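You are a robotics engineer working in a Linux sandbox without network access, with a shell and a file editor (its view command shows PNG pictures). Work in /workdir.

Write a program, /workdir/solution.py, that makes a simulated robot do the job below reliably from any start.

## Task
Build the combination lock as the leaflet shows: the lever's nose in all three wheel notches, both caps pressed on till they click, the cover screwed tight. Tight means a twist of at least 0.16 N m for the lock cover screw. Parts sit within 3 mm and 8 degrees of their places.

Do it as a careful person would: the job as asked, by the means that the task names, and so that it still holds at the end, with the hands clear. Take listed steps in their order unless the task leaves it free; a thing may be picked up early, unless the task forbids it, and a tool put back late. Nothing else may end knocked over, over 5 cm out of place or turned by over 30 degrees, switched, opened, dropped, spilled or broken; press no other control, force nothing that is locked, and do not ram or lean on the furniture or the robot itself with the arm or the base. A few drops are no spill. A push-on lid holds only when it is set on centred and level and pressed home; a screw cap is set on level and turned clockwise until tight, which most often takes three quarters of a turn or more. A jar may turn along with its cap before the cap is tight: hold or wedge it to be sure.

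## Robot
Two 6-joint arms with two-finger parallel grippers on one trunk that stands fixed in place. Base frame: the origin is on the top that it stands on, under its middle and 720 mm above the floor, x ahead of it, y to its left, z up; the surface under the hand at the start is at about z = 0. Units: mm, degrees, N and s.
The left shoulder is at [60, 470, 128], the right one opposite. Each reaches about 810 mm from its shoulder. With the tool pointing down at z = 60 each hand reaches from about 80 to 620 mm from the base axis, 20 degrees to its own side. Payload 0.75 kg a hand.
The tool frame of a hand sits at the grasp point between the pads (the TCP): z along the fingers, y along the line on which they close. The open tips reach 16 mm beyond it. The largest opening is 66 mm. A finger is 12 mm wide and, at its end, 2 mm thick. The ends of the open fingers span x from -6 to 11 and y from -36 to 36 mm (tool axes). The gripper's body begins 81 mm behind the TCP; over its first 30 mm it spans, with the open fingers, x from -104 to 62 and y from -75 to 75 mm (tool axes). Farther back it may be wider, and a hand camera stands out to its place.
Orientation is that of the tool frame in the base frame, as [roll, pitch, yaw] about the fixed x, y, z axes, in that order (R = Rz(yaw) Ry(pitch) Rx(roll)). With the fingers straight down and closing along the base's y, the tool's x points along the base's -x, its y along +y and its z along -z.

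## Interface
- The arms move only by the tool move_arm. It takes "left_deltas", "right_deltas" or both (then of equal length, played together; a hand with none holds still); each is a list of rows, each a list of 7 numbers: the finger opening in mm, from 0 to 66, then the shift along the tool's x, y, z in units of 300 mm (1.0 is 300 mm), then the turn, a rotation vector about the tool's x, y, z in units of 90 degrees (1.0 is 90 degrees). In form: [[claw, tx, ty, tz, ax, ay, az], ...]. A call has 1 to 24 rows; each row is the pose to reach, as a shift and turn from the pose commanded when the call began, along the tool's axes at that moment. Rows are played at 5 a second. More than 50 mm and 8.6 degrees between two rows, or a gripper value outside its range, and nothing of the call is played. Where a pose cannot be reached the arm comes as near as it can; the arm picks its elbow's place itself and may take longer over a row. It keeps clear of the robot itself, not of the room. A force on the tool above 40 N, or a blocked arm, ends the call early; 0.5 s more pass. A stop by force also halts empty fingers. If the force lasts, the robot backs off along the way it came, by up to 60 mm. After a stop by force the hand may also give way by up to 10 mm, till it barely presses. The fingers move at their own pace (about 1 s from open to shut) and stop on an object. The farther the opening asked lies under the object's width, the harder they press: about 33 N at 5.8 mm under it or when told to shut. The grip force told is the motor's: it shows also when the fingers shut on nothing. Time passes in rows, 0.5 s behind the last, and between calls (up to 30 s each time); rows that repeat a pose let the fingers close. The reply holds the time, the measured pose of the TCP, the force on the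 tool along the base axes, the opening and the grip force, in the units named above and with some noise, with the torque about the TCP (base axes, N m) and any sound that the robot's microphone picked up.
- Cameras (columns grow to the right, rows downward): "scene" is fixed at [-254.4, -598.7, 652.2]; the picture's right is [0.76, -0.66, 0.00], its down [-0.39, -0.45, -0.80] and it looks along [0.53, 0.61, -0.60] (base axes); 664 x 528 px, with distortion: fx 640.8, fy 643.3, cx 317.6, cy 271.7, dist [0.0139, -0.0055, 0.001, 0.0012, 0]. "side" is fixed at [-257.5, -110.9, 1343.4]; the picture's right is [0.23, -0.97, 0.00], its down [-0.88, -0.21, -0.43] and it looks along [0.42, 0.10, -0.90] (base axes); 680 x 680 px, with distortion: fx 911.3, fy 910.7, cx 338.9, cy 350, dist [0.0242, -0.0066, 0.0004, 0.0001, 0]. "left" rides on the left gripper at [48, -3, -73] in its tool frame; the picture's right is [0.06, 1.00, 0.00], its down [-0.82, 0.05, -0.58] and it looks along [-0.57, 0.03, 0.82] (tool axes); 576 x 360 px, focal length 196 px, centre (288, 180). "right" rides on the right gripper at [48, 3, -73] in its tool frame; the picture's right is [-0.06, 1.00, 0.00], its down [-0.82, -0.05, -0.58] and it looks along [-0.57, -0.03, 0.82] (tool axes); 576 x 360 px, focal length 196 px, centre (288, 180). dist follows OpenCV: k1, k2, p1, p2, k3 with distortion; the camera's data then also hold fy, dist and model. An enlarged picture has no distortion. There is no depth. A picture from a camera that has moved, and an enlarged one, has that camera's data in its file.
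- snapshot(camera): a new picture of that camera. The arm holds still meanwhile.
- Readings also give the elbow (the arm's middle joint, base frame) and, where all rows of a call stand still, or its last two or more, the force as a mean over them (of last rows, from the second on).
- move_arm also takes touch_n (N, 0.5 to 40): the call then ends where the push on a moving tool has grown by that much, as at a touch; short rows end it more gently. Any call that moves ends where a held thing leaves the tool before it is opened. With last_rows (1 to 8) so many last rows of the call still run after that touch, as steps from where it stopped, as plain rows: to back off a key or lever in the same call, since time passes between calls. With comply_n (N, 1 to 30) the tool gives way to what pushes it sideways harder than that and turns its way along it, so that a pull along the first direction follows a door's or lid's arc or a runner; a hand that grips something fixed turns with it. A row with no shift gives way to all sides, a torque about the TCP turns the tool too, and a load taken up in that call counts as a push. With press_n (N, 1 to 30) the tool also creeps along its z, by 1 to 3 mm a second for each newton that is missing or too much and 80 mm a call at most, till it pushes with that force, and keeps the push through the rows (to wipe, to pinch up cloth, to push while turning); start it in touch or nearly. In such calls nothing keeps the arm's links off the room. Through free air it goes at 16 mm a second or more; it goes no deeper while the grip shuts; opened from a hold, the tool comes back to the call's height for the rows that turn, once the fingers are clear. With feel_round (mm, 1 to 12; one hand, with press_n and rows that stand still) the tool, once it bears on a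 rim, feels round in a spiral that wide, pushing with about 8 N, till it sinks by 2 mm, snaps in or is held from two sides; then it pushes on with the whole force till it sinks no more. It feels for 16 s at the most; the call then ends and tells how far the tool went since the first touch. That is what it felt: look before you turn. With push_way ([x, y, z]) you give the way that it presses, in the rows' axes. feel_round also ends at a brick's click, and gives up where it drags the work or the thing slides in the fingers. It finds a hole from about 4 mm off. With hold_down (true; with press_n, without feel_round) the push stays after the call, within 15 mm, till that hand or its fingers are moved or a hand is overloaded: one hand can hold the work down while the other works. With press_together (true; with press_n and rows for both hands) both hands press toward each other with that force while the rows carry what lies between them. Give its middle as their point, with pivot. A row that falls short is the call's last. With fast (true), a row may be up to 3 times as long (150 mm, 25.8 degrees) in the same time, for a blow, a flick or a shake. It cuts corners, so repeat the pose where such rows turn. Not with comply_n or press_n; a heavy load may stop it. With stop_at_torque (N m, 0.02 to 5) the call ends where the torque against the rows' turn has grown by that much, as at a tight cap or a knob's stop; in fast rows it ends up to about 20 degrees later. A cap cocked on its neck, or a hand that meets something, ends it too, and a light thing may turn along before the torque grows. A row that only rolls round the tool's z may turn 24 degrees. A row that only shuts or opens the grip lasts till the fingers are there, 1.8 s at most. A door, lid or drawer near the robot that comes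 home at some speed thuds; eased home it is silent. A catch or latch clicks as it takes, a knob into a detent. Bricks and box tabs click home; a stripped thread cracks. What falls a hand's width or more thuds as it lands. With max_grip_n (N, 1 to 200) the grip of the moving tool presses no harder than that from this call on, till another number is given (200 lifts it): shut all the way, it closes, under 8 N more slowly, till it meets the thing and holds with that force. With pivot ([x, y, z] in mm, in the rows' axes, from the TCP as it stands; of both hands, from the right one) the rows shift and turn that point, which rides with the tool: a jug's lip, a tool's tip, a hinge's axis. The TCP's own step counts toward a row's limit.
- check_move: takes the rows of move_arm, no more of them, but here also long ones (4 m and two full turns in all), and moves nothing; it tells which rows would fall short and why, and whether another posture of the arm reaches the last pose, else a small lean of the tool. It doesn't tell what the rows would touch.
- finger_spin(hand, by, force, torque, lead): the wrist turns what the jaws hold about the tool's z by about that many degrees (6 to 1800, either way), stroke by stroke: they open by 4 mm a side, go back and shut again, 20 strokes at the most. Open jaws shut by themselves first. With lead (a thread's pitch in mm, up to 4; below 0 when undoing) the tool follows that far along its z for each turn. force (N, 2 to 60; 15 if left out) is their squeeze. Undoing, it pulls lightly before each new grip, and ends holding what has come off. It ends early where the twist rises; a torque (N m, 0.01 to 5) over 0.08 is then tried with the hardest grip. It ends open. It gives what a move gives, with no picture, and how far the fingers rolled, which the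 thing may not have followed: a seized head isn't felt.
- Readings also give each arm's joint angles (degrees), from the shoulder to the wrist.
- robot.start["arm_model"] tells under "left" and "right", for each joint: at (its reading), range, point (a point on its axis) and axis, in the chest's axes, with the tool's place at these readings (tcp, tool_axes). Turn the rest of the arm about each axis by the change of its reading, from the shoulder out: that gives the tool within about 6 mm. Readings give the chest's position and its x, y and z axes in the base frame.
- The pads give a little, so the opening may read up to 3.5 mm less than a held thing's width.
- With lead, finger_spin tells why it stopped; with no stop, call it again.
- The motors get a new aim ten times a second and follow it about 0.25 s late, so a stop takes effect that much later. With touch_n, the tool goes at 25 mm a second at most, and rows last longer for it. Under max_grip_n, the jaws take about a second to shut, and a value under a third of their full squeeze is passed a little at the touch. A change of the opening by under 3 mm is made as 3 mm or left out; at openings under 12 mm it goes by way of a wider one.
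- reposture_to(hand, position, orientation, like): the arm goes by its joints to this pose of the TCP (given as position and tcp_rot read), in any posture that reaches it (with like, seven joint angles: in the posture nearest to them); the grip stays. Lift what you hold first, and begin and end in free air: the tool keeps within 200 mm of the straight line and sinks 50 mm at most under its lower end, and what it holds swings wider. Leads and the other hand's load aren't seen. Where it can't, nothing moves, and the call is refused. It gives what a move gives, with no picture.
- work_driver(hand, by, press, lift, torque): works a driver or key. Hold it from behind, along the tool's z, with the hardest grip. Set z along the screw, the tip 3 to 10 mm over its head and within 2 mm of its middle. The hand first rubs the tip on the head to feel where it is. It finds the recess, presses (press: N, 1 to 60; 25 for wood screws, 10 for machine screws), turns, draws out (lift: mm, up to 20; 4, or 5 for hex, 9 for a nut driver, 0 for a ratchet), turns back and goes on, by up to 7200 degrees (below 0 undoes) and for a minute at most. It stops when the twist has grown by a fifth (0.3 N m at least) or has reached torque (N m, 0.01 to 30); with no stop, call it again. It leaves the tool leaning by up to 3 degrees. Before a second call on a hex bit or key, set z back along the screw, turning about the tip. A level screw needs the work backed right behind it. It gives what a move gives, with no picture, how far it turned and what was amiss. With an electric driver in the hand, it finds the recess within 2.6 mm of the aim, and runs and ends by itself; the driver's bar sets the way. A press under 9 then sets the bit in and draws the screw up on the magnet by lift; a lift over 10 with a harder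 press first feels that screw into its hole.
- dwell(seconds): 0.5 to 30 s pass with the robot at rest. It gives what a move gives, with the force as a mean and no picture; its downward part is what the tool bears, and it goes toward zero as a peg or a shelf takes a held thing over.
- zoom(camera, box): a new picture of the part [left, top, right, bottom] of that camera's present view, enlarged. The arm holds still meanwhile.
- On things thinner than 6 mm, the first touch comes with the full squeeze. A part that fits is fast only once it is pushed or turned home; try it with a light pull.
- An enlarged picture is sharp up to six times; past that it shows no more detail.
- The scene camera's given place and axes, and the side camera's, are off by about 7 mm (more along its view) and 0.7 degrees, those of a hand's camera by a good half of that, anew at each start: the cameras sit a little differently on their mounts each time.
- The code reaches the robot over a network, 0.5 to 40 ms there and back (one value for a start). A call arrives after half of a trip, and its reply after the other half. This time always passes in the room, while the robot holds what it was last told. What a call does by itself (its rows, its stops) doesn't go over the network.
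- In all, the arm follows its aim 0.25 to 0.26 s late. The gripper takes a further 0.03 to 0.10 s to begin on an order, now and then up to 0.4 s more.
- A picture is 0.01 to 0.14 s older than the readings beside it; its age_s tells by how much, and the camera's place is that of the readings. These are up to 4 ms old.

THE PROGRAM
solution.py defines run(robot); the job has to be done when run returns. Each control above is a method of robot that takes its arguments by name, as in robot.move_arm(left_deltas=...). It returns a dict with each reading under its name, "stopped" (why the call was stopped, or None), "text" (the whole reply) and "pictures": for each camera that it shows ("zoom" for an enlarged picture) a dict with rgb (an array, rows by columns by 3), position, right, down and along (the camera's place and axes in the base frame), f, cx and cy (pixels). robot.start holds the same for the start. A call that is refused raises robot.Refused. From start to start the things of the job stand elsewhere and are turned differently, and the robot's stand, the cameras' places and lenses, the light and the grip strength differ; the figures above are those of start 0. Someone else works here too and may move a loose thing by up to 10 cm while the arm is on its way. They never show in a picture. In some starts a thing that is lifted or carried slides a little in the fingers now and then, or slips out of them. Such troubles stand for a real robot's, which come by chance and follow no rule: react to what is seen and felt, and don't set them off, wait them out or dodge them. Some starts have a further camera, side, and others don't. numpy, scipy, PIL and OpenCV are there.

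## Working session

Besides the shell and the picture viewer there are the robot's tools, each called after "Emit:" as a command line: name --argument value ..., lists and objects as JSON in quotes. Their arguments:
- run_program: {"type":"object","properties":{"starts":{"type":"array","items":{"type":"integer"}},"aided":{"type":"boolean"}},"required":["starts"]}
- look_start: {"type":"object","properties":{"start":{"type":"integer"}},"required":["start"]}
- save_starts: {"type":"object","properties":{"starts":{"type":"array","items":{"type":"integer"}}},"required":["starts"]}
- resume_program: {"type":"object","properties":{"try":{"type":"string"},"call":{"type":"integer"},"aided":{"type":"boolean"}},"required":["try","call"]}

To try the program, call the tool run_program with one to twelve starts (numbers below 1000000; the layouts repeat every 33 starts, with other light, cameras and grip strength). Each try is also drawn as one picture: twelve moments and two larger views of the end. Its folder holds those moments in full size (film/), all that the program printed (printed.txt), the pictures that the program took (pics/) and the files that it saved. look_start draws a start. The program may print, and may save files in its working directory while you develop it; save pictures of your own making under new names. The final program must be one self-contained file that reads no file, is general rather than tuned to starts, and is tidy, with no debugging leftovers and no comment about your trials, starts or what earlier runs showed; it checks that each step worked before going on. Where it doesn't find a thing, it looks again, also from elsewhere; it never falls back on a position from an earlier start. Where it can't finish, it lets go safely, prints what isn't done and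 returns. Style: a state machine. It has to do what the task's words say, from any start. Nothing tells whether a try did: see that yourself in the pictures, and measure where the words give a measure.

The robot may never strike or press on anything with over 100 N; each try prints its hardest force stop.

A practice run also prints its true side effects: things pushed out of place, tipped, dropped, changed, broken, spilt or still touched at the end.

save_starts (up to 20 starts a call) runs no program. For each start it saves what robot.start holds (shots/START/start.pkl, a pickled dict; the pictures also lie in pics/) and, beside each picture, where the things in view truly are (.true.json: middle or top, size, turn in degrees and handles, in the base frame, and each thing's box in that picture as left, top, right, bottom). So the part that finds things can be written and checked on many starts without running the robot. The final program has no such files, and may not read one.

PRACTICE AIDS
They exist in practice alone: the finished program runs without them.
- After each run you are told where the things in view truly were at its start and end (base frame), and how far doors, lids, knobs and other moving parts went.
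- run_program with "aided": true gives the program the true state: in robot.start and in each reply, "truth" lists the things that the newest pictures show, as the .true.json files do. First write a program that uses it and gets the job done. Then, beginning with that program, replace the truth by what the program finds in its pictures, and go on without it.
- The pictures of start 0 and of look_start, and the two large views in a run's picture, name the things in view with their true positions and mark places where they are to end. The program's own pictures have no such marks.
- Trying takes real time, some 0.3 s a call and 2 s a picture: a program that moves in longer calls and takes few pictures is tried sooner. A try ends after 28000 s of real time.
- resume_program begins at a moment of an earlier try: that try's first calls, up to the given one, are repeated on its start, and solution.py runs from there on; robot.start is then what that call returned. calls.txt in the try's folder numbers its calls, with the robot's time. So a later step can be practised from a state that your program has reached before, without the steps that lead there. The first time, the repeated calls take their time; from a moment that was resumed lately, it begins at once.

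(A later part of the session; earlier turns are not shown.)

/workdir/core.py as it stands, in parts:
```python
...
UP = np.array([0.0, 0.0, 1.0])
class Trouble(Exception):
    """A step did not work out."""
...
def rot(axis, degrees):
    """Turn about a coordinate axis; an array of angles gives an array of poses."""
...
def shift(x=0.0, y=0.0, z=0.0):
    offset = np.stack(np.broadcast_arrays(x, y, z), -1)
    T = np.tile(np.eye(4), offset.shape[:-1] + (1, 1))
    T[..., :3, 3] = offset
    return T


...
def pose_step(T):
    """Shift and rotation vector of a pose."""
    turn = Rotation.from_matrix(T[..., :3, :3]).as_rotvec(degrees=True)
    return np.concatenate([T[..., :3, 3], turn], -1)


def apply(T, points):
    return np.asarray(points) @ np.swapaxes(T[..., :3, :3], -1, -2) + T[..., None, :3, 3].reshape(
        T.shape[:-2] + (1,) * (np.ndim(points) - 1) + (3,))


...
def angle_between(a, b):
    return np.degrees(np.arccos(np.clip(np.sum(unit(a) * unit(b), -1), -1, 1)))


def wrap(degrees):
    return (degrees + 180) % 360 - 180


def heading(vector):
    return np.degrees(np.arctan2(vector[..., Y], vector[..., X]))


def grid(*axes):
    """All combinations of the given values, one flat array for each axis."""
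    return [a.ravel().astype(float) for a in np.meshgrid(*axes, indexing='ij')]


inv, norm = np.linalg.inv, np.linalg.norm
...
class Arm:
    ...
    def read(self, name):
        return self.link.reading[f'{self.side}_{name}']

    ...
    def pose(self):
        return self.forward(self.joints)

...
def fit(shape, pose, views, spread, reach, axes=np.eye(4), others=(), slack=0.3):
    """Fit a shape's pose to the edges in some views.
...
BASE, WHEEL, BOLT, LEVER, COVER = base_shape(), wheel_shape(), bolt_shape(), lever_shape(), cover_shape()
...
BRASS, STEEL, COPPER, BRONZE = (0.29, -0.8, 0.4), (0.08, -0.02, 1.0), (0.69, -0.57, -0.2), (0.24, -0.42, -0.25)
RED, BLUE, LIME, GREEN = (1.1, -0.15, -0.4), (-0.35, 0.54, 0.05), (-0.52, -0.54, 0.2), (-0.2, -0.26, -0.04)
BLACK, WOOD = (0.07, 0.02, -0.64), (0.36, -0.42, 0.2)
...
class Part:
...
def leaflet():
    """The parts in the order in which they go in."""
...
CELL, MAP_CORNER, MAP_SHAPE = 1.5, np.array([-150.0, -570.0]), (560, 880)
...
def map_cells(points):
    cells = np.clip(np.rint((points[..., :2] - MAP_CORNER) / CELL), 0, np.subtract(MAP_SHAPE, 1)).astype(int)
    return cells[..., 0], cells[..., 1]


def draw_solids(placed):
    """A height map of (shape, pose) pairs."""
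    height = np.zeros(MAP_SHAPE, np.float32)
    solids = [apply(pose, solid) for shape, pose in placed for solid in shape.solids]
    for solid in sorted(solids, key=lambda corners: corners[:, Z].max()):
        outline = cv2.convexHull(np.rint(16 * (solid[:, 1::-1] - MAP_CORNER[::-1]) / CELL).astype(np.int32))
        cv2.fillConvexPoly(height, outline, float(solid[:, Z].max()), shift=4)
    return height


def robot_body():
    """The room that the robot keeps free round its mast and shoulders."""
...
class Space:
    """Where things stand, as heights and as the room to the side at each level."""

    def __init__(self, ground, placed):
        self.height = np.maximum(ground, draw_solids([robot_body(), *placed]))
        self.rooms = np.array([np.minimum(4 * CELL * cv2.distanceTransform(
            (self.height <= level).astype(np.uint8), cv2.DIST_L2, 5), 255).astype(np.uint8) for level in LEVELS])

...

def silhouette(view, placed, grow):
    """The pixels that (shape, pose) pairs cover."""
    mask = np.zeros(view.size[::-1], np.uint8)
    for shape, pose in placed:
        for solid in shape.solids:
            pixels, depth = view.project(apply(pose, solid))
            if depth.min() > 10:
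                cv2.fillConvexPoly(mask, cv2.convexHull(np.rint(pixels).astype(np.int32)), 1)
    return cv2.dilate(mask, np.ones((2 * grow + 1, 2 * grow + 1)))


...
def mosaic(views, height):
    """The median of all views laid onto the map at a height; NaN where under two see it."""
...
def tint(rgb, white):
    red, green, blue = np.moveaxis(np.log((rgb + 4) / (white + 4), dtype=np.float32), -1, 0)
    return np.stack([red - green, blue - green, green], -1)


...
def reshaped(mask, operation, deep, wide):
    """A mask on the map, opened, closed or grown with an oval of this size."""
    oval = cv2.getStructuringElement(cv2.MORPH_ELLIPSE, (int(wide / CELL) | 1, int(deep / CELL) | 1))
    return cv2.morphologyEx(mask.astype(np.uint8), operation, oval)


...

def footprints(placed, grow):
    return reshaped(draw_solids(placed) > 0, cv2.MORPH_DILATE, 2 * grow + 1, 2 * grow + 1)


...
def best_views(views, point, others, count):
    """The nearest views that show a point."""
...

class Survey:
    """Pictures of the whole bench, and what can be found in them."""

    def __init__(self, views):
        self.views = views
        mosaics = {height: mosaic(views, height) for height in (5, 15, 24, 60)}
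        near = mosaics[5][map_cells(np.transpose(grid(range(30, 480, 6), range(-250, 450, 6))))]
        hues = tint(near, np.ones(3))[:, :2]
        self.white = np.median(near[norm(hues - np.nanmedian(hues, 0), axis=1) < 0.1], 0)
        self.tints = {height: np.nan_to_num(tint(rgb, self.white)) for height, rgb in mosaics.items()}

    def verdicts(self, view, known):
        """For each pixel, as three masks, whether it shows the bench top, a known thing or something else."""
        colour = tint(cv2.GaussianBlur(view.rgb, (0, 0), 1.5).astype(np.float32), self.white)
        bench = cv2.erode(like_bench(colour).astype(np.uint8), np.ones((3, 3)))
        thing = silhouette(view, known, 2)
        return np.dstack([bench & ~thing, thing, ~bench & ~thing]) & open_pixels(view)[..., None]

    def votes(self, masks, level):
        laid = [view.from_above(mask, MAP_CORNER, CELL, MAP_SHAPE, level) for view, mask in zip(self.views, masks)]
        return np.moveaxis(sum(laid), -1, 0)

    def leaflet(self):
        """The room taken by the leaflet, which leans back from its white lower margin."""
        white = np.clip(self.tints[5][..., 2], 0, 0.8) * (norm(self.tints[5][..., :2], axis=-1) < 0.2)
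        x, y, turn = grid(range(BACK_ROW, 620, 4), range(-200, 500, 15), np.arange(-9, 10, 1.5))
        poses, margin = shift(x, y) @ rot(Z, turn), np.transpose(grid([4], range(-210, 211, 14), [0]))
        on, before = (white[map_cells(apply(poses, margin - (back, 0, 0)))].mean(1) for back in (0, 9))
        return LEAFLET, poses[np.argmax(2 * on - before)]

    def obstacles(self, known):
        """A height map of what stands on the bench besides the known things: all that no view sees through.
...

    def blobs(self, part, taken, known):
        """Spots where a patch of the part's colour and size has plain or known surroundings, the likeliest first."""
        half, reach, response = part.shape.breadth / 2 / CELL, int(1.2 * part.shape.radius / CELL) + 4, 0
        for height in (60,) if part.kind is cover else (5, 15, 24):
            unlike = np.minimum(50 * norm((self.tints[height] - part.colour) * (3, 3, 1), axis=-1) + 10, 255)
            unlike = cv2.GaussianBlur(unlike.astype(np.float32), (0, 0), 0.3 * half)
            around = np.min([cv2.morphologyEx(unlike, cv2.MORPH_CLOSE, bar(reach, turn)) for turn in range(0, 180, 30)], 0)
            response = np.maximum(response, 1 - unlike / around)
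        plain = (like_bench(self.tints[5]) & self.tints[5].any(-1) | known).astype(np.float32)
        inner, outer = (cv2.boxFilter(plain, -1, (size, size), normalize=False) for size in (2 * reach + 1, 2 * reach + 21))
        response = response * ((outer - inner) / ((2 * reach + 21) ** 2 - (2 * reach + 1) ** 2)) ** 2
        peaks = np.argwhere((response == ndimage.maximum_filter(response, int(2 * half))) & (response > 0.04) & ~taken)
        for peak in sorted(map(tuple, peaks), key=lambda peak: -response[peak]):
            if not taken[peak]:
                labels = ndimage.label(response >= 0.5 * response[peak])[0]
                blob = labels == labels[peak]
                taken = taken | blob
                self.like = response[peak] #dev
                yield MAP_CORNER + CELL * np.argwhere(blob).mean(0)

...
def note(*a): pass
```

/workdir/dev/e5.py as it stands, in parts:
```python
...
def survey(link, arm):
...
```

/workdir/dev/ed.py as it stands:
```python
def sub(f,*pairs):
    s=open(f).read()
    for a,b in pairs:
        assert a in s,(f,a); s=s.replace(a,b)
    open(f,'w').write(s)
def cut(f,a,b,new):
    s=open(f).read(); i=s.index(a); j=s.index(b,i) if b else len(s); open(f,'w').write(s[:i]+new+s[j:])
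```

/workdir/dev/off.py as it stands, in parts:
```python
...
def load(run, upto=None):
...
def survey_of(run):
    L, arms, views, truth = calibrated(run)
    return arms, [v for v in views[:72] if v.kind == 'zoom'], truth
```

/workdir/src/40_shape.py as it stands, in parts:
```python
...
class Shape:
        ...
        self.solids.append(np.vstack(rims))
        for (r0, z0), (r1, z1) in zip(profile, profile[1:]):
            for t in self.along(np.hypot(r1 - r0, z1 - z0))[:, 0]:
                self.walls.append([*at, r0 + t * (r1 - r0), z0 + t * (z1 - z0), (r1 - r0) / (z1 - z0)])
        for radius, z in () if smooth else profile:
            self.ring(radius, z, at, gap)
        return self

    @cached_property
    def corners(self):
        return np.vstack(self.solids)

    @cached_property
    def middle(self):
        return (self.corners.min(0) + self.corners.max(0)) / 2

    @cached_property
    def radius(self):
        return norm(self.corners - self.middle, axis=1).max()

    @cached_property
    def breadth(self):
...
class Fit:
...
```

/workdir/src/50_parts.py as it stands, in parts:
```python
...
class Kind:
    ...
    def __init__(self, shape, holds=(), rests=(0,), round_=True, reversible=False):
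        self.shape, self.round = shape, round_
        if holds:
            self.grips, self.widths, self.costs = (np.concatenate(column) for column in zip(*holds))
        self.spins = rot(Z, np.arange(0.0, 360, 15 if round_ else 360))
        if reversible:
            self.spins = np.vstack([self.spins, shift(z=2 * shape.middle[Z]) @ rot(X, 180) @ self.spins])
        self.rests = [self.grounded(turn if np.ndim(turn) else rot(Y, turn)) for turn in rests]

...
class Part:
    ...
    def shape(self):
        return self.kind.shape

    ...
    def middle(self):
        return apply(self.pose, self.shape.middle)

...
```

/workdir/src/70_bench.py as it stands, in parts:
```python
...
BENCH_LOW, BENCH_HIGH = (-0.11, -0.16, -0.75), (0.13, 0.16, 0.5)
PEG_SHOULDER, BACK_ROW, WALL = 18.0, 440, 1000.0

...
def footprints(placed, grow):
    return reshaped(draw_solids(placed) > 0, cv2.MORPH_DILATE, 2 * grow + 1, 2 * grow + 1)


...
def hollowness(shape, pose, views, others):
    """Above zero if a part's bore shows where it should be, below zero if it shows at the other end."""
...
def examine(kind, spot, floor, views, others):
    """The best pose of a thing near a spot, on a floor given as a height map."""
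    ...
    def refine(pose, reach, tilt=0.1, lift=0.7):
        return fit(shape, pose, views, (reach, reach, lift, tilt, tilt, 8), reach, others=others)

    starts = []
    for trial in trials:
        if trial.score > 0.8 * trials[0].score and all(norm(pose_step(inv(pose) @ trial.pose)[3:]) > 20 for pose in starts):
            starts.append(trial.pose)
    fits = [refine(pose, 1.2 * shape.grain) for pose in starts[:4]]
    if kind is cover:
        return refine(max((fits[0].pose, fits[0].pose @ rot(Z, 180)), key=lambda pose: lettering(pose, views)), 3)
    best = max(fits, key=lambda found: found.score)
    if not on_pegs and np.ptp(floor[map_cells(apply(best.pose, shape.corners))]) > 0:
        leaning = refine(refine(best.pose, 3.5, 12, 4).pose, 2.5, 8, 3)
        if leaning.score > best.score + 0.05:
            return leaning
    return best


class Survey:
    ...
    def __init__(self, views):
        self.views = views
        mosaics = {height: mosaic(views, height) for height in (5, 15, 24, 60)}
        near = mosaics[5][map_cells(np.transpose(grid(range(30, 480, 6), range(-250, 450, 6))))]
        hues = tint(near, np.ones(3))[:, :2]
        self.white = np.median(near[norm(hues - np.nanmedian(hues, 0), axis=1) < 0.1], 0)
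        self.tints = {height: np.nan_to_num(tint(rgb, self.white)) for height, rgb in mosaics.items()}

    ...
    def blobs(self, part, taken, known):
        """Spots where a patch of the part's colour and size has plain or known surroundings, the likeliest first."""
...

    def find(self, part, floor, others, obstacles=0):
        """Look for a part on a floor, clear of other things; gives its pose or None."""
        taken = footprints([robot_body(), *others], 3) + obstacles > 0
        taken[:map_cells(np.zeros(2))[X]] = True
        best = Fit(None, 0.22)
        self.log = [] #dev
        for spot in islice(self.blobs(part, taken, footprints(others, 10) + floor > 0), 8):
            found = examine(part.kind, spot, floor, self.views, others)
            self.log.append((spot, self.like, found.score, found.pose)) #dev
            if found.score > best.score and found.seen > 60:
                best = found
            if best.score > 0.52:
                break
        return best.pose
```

```bash
cd /workdir && cat > /tmp/e1.py <<'EOF'
from dev.ed import sub, cut
f='src/70_bench.py'
cut(f,"    def find(self",None,'''    def find(self, part, floor, others, obstacles=0):
        """Look for a part on a floor, clear of other things; gives its pose or None."""
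        taken = footprints([robot_body(), *others], 3) + obstacles > 0
        taken[:map_cells(np.zeros(2))[X]] = True
        known = (footprints(others, 10) + floor > 0) | (part.shape.radius > 50)
        best = Fit(None, 0.22)
        self.log = [] #dev
        for spot in islice(self.blobs(part, taken, known), 12):
            key = part.kind, *np.rint(spot), floor[map_cells(spot)]
            if key not in self.examined:
                self.examined[key] = examine(part.kind, spot, floor, self.views, others)
            found = self.examined[key]
            self.log.append((spot, self.like, found.score, found.pose)) #dev
            if found.score > best.score and found.seen > 60 and not taken[map_cells(apply(found.pose, part.shape.middle))]:
                best = found
            if best.score > (0.4 if part.kind is screw else 0.5):
                break
        return best.pose
''')
sub(f,("        self.views = views\n","        self.views, self.examined = views, {}\n"),
("    best = max(fits, key=lambda found: found.score)\n","""    best = max(fits, key=lambda found: found.score)
    if kind in HOLLOW_KINDS and abs(best.pose[Z, Z]) > 0.9 and hollowness(shape, best.pose, views, others) < 0:
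        best = refine(best.pose @ shape.flip, 1.0)
"""),
("PEG_SHOULDER, BACK_ROW","HOLLOW_KINDS = post_cap, lever_cap, plunger\nPEG_SHOULDER, BACK_ROW"))
sub('src/40_shape.py',("    @cached_property\n    def breadth",'''    @cached_property
    def flip(self):
        return shift(z=2 * self.middle[Z]) @ rot(X, 180)

    @cached_property
    def breadth'''))
sub('src/50_parts.py',("shift(z=2 * shape.middle[Z]) @ rot(X, 180) @ self.spins","shape.flip @ self.spins"))
EOF
./py /tmp/e1.py && python3 build.py && (./py -W ignore dev/det.py 0 > /tmp/d0.txt 2>&1 & ./py -W ignore dev/det.py 1 > /tmp/d1.txt 2>&1 &) ; cat build.py dev/ed.py
```

```text
1537 lines
"""python3 build.py [dev files...]  -> solution.py; lines that end in #dev are left out of the final build"""
import glob, sys
text = ''.join(open(f).read() for f in sorted(glob.glob('/workdir/src/*.py'))).rstrip() + '\n'
open('/workdir/core.py', 'w').write(text + 'def note(*a): pass\n')
if len(sys.argv) == 1:
    text = ''.join(l for l in text.splitlines(True) if not l.rstrip().endswith('#dev'))
for f in sys.argv[1:]:
    text += '\n\n' + open(f).read()
open('/workdir/solution.py', 'w').write(text)
print(len(text.splitlines()), 'lines')
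def sub(f,*pairs):
    s=open(f).read()
    for a,b in pairs:
        assert a in s,(f,a); s=s.replace(a,b)
    open(f,'w').write(s)
def cut(f,a,b,new):
    s=open(f).read(); i=s.index(a); j=s.index(b,i) if b else len(s); open(f,'w').write(s[:i]+new+s[j:])
```

```bash
cd /workdir && grep -a '>>' runs/025_start0/notes.txt | cut -c1-260 | head -8; grep -a 'thr\|in 12\|out' runs/025_start0/notes.txt | cut -c1-200; grep -a 'fit\|SEATED\|HELD' runs/018_start0/notes.txt | cut -c1-130 | awk 'NR<14'; cat /tmp/d0.txt /tmp/d1.txt
```

```text
[3]   >> move_arm stopped in row 16 (left hand): the torque grew by the amount asked; the commanded pose is now the measured one
[6]   >> move_arm stopped in row 4 (left hand): the torque grew by the amount asked; the commanded pose is now the measured one
[9]   >> move_arm stopped in row 5 (left hand): the torque grew by the amount asked; the commanded pose is now the measured one
[12]   >> move_arm stopped in row 5 (left hand): the torque grew by the amount asked; the commanded pose is now the measured one
[15]   >> move_arm stopped in row 10 (left hand): the torque grew by the amount asked; the commanded pose is now the measured one
[1] in 12 tip [-0.19  0.25 -0.1 ] j6 -0.1 [2.7, -9.6, 10.6] [0.31, 0.11, 0.05] 25.2
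[3] thr 0.22 done False tip [ 0.08 -1.83 -1.39] j6 -44.9 [1.3, -3.0, 2.7] [0.04, 0.19, -0.08] 25.2
[6] thr 0.3 done False tip [-0.24 -1.91 -1.34] j6 -46.6 [0.8, -2.9, 2.4] [0.05, 0.17, -0.09] 25.2
[9] thr 0.4 done False tip [-0.35 -2.25 -1.22] j6 -52.9 [3.1, -10.3, 8.6] [0.42, 0.09, 0.0] 25.2
[12] thr 0.5 done False tip [-0.34 -2.27 -1.24] j6 -58.7 [4.1, -9.6, 7.6] [0.4, 0.13, -0.05] 25.2
[15] thr 0.7 done False tip [ 0.64 -3.24 -1.41] j6 -80.8 [4.1, -8.4, 8.1] [0.35, 0.14, -0.07] 25.4
[18] out tip [-0.5   0.42 13.95] j6 -74.5 [-5.5, 13.2, -7.5] [-0.04, -0.03, -0.09] 25.4
[4]   fit 1 BOLT [ 0.08  0.11  0.31  0.02  0.16 -0.04] score 0.70 n 254
[16]   fit 2 BOLT [-0.1  -1.16  0.57  0.14  0.26  0.5 ] score 0.69 n 230
[23]   fit 3 BASE [-0.02  1.11 -0.01  0.   -0.   -0.15] score 0.52 n 534
[23]   fit 4 BOLT [-0.6   0.34  0.03  0.06  0.43 -0.43] score 0.67 n 223
[23]   fit 5 BOLT [ 0.07  0.23 -1.24  0.06  0.49 -0.07] score 0.58 n 223
[23]   fit 6 BOLT [ 0.58 -0.02 -0.59  0.01  0.02  0.57] score 0.37 n 223
[23]   HELD [-0.69  0.57  0.25  0.06  0.43 -0.43] [0.67, 0.58, 0.37]
[30]   fit 7 BASE [-0.22  0.28 -0.01  0.    0.   -0.01] score 0.56 n 593
[30]   fit 8 BOLT [-0.2   0.77  1.72  0.55  0.27  0.24] score 0.73 n 230
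[30] SEATED bolt [-0.94 -0.27  1.68 -0.27  0.55  0.24] 0.73
[30]   fit 9 BOLT [-0.23  1.06  0.01  0.    0.    0.18] score 0.65 n 230
[34]   fit 10 LEVER [-0.08 -0.15  0.35 -0.03  0.05 -0.43] score 0.60 n 280
[41]   fit 11 BASE [ 0.47 -1.85 -0.01  0.   -0.    0.3 ] score 0.58 n 373
Traceback (most recent call last):
  File "/workdir/dev/det.py", line 28, in <module>
    mask=cv2.erode((draw_solids([p.placed])>0).astype('uint8'),np.ones((3,3)))>0; cols[p.name]=np.median(S.tints[60 if p.kind is cover else 20 if p.middle[2]>12 else 8][mask],0)
                                                                                                         ~~~~~~~^^^^^^^^^^^^^^^^^^^^^^^^^^^^^^^^^^^^^^^^^^^^^^^^^^^^^^^^
KeyError: 20
Traceback (most recent call last):
  File "/workdir/dev/det.py", line 28, in <module>
    mask=cv2.erode((draw_solids([p.placed])>0).astype('uint8'),np.ones((3,3)))>0; cols[p.name]=np.median(S.tints[60 if p.kind is cover else 20 if p.middle[2]>12 else 8][mask],0)
                                                                                                         ~~~~~~~^^^^^^^^^^^^^^^^^^^^^^^^^^^^^^^^^^^^^^^^^^^^^^^^^^^^^^^^
KeyError: 20
```

```bash
cd /workdir && cat > /tmp/e1.py <<'EOF'
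from dev.ed import sub, cut
f='src/70_bench.py'
cut(f,"class Survey:","    def verdicts(",'''class Survey:
    """Pictures of the whole bench, and what can be found in them."""

    def __init__(self, views):
        self.views, self.examined, self.mosaics = views, {}, {}
        near = mosaic(views, 5)[map_cells(np.transpose(grid(range(30, 480, 6), range(-250, 450, 6))))]
        hues = tint(near, np.ones(3))[:, :2]
        self.white = np.median(near[norm(hues - np.nanmedian(hues, 0), axis=1) < 0.1], 0)

    def tints(self, height):
        """The map's colours at a height; zero where they are not known."""
        if height not in self.mosaics:
            self.mosaics[height] = np.nan_to_num(tint(mosaic(self.views, height), self.white))
        return self.mosaics[height]

''')
s=open(f).read().replace('self.tints[5]','self.tints(5)').replace('self.tints[height]','self.tints(height)'); open(f,'w').write(s)
sub(f,("def blobs(self, part, taken, known):","def blobs(self, part, heights, taken, known):"),("in (60,) if part.kind is cover else (5, 15, 24):","in heights:"))
cut(f,"    def find(self",None,'''    def find(self, part, floors, others, obstacles=0, heights=(5, 15, 24)):
        """Look for a part on the bench or on `floors`, clear of other things; gives its pose or None."""
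        floor = draw_solids(floors)
        taken = footprints([robot_body(), *others], 3) + obstacles > 0
        taken[:map_cells(np.zeros(2))[X]] = True
        known = (footprints(others + floors, 10) > 0) | (part.shape.radius > 50)
        best = Fit(None, 0.22)
        self.log = [] #dev
        for spot in islice(self.blobs(part, (60,) if part.kind is cover else heights, taken, known), 12):
            key = part.kind, *np.rint(spot), len(floors)
            if key not in self.examined:
                self.examined[key] = examine(part.kind, spot, floor, self.views, others)
            found = self.examined[key]
            self.log.append((spot, self.like, found.score, found.pose)) #dev
            if found.score > best.score and not taken[map_cells(apply(found.pose, part.shape.middle))]:
                best = found
            if best.score > (0.4 if part.kind is screw else 0.5):
                break
        note('FOUND', part.name, [(*s.round().tolist(), round(c, 2)) for s, l, c, p in self.log], None if best.pose is None else pose_step(best.pose)) #dev
        return best.pose


class Bench:
    """What is known of the things on the bench."""

    def __init__(self):
        self.lock, self.driver = Part('lock base', base, BRONZE), Part('screwdriver', driver, RED)
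        self.board, self.tray = Part('board', board, WOOD), Part('tray', tray, WOOD)
        self.parts = leaflet()
        self.obstacles = np.zeros(MAP_SHAPE, np.float32)

    @property
    def floors(self):
        return placed([self.board, self.tray])

    @property
    def assembly(self):
        return placed([self.lock, *(part for part in self.parts if part.fitted)])

    def loose(self, but=None):
        return placed([part for part in (self.driver, *self.parts) if not part.fitted and part is not but])

    def others(self, but=None):
        return self.assembly + self.loose(but)

    def space(self, but=None):
        return Space(self.obstacles, self.floors + self.others(but))

    def place_lock(self, pose):
        self.lock.pose = pose
        for part in self.parts:
            if part.fitted:
                part.pose = pose @ part.seat

    def find_lock(self, survey):
        """Look for the lock where it last was, then anywhere."""
        if self.lock.pose is not None:
            views = best_views(survey.views, self.lock.middle, [], 8)
            found = fit(BASE, self.lock.pose, views, (3, 3, 0.7, 0.1, 0.1, 2), 3, others=self.assembly)
            if found.score > 0.3:
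                return self.place_lock(found.pose)
        pose = survey.find(self.lock, [], [])
        if pose is None:
            raise Trouble('the lock base is not to be seen')
        self.place_lock(pose)

    def take_stock(self, survey):
        """Find all things, the largest first, and map what else stands about."""
        self.find_lock(survey)
        wanted = sorted((part for part in (self.driver, *self.parts) if not part.fitted), key=lambda part: -part.shape.radius)
        for thing in self.board, self.tray, *wanted:
            thing.pose = None
        for floor in self.board, self.tray:
            floor.pose = survey.find(floor, [], self.assembly + self.floors)
        for part in wanted:
            if part.shape.radius > 60:
                part.pose = survey.find(part, self.floors, self.others())
        self.obstacles = survey.obstacles(self.floors + self.others())
        for part in wanted:
            if part.pose is None:
                part.pose = survey.find(part, self.floors, self.others(), self.obstacles)


def placed(things):
    return [(thing.shape, thing.pose) for thing in things if thing.pose is not None]
''')
sub(f,("    best = max(fits, key=lambda found: found.score)\n","    best = max(fits, key=lambda found: found.score * (found.seen > 60))\n    if best.seen <= 60:\n        return Fit(None)\n"),
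("def silhouette(view, placed, grow)","def silhouette(view, things, grow)"),("    for shape, pose in placed:\n        for solid","    for shape, pose in things:\n        for solid"),
("def footprints(placed, grow):\n    return reshaped(draw_solids(placed)","def footprints(things, grow):\n    return reshaped(draw_solids(things)"))
sub('src/60_space.py',("def draw_solids(placed)","def draw_solids(things)"),("for shape, pose in placed for","for shape, pose in things for"),("ground, placed):","obstacles, things):"),("np.maximum(ground, draw_solids([robot_body(), *placed]))","np.maximum(obstacles, draw_solids([robot_body(), *things]))"))
EOF
./py /tmp/e1.py && cat > dev/det.py <<'EOF'
"""offline detection test"""
from dev.off import *
import core
runs=RUNS[int(sys.argv[1])::2] if sys.argv[1] in '01' else sys.argv[1:]
for run in runs:
    arms,views,truth=survey_of(run); R=pickle.load(open(f'/tmp/ref_{run}.pkl','rb')); t0=time.time()
    S=Survey(views); B=Bench(); logs={}; line=[]
    core.note=lambda *a: logs.__setitem__(a[1],list(S.log))
    B.take_stock(S); things=[B.lock,B.board,B.tray,B.driver]+B.parts
    for p in things:
        T=p.pose
        if T is None: line.append(f'{p.name}:NONE'); continue
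        refs=[v for k,v in R.items() if k.rstrip(' 123')==p.name.rstrip(' 123')]; e=''
        if refs:
            r=min(refs,key=lambda v:norm(apply(v[0],p.shape.middle)-p.middle)); d=norm(apply(r[0],p.shape.middle)-p.middle)
            a=angle_between(r[0][:3,2],p.pose[:3,2]) if p.kind.round else angle_between(r[0][:3,0],p.pose[:3,0])
            if p.kind is cover: a=abs(wrap(heading(T[:3,0])-r[4]['yaw']))
            if p.kind.round and r[4]['tilt'] in (0,180): a=abs(angle_between(T[:3,2],UP)-r[4]['tilt']); d=d*(d>3.5)
            if p.kind in (spring,spacer): a=min(a,180-a)
            if d>1.5 or a>6: e=f' !!d{d:.0f}a{a:.0f}t{angle_between(p.pose[:3,2],UP):.0f}'
        log=logs[p.name]; k=[i for i,l in enumerate(log) if l[3] is T][0]
        same=[q.middle for q in things if q.pose is not None and (q.kind is p.kind or p.kind is spring and q.kind is screw)]
        others=[l for l in log if min(norm(l[0]-m[:2]) for m in same)>14]
        rival=max([l[2] for l in others],default=0); sc=log[k][2]
        if k>5 or e or rival>.75*sc: line.append(f'{p.name[:3]}{p.name[-1]}#{k}/{len(log)} s{sc*100:.0f}'+(f'>{rival*100:.0f}' if others else '')+e)
    pickle.dump(({p.name:p.pose for p in things},B.obstacles,None),open(f'/tmp/det_{run}.pkl','wb'))
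    print(run[4:],'%.0fs'%(time.time()-t0),' | '.join(line),flush=True)
EOF
python3 build.py && (./py -W ignore dev/det.py 0 > /tmp/d0.txt 2>&1 & ./py -W ignore dev/det.py 1 > /tmp/d1.txt 2>&1 &) ; sleep 75; cat /tmp/d0.txt /tmp/d1.txt
```

```text
1609 lines
start2 68s levr#1/12 s46>37
start4 31s spa1#0/1 s65 !!d6a0t0
```

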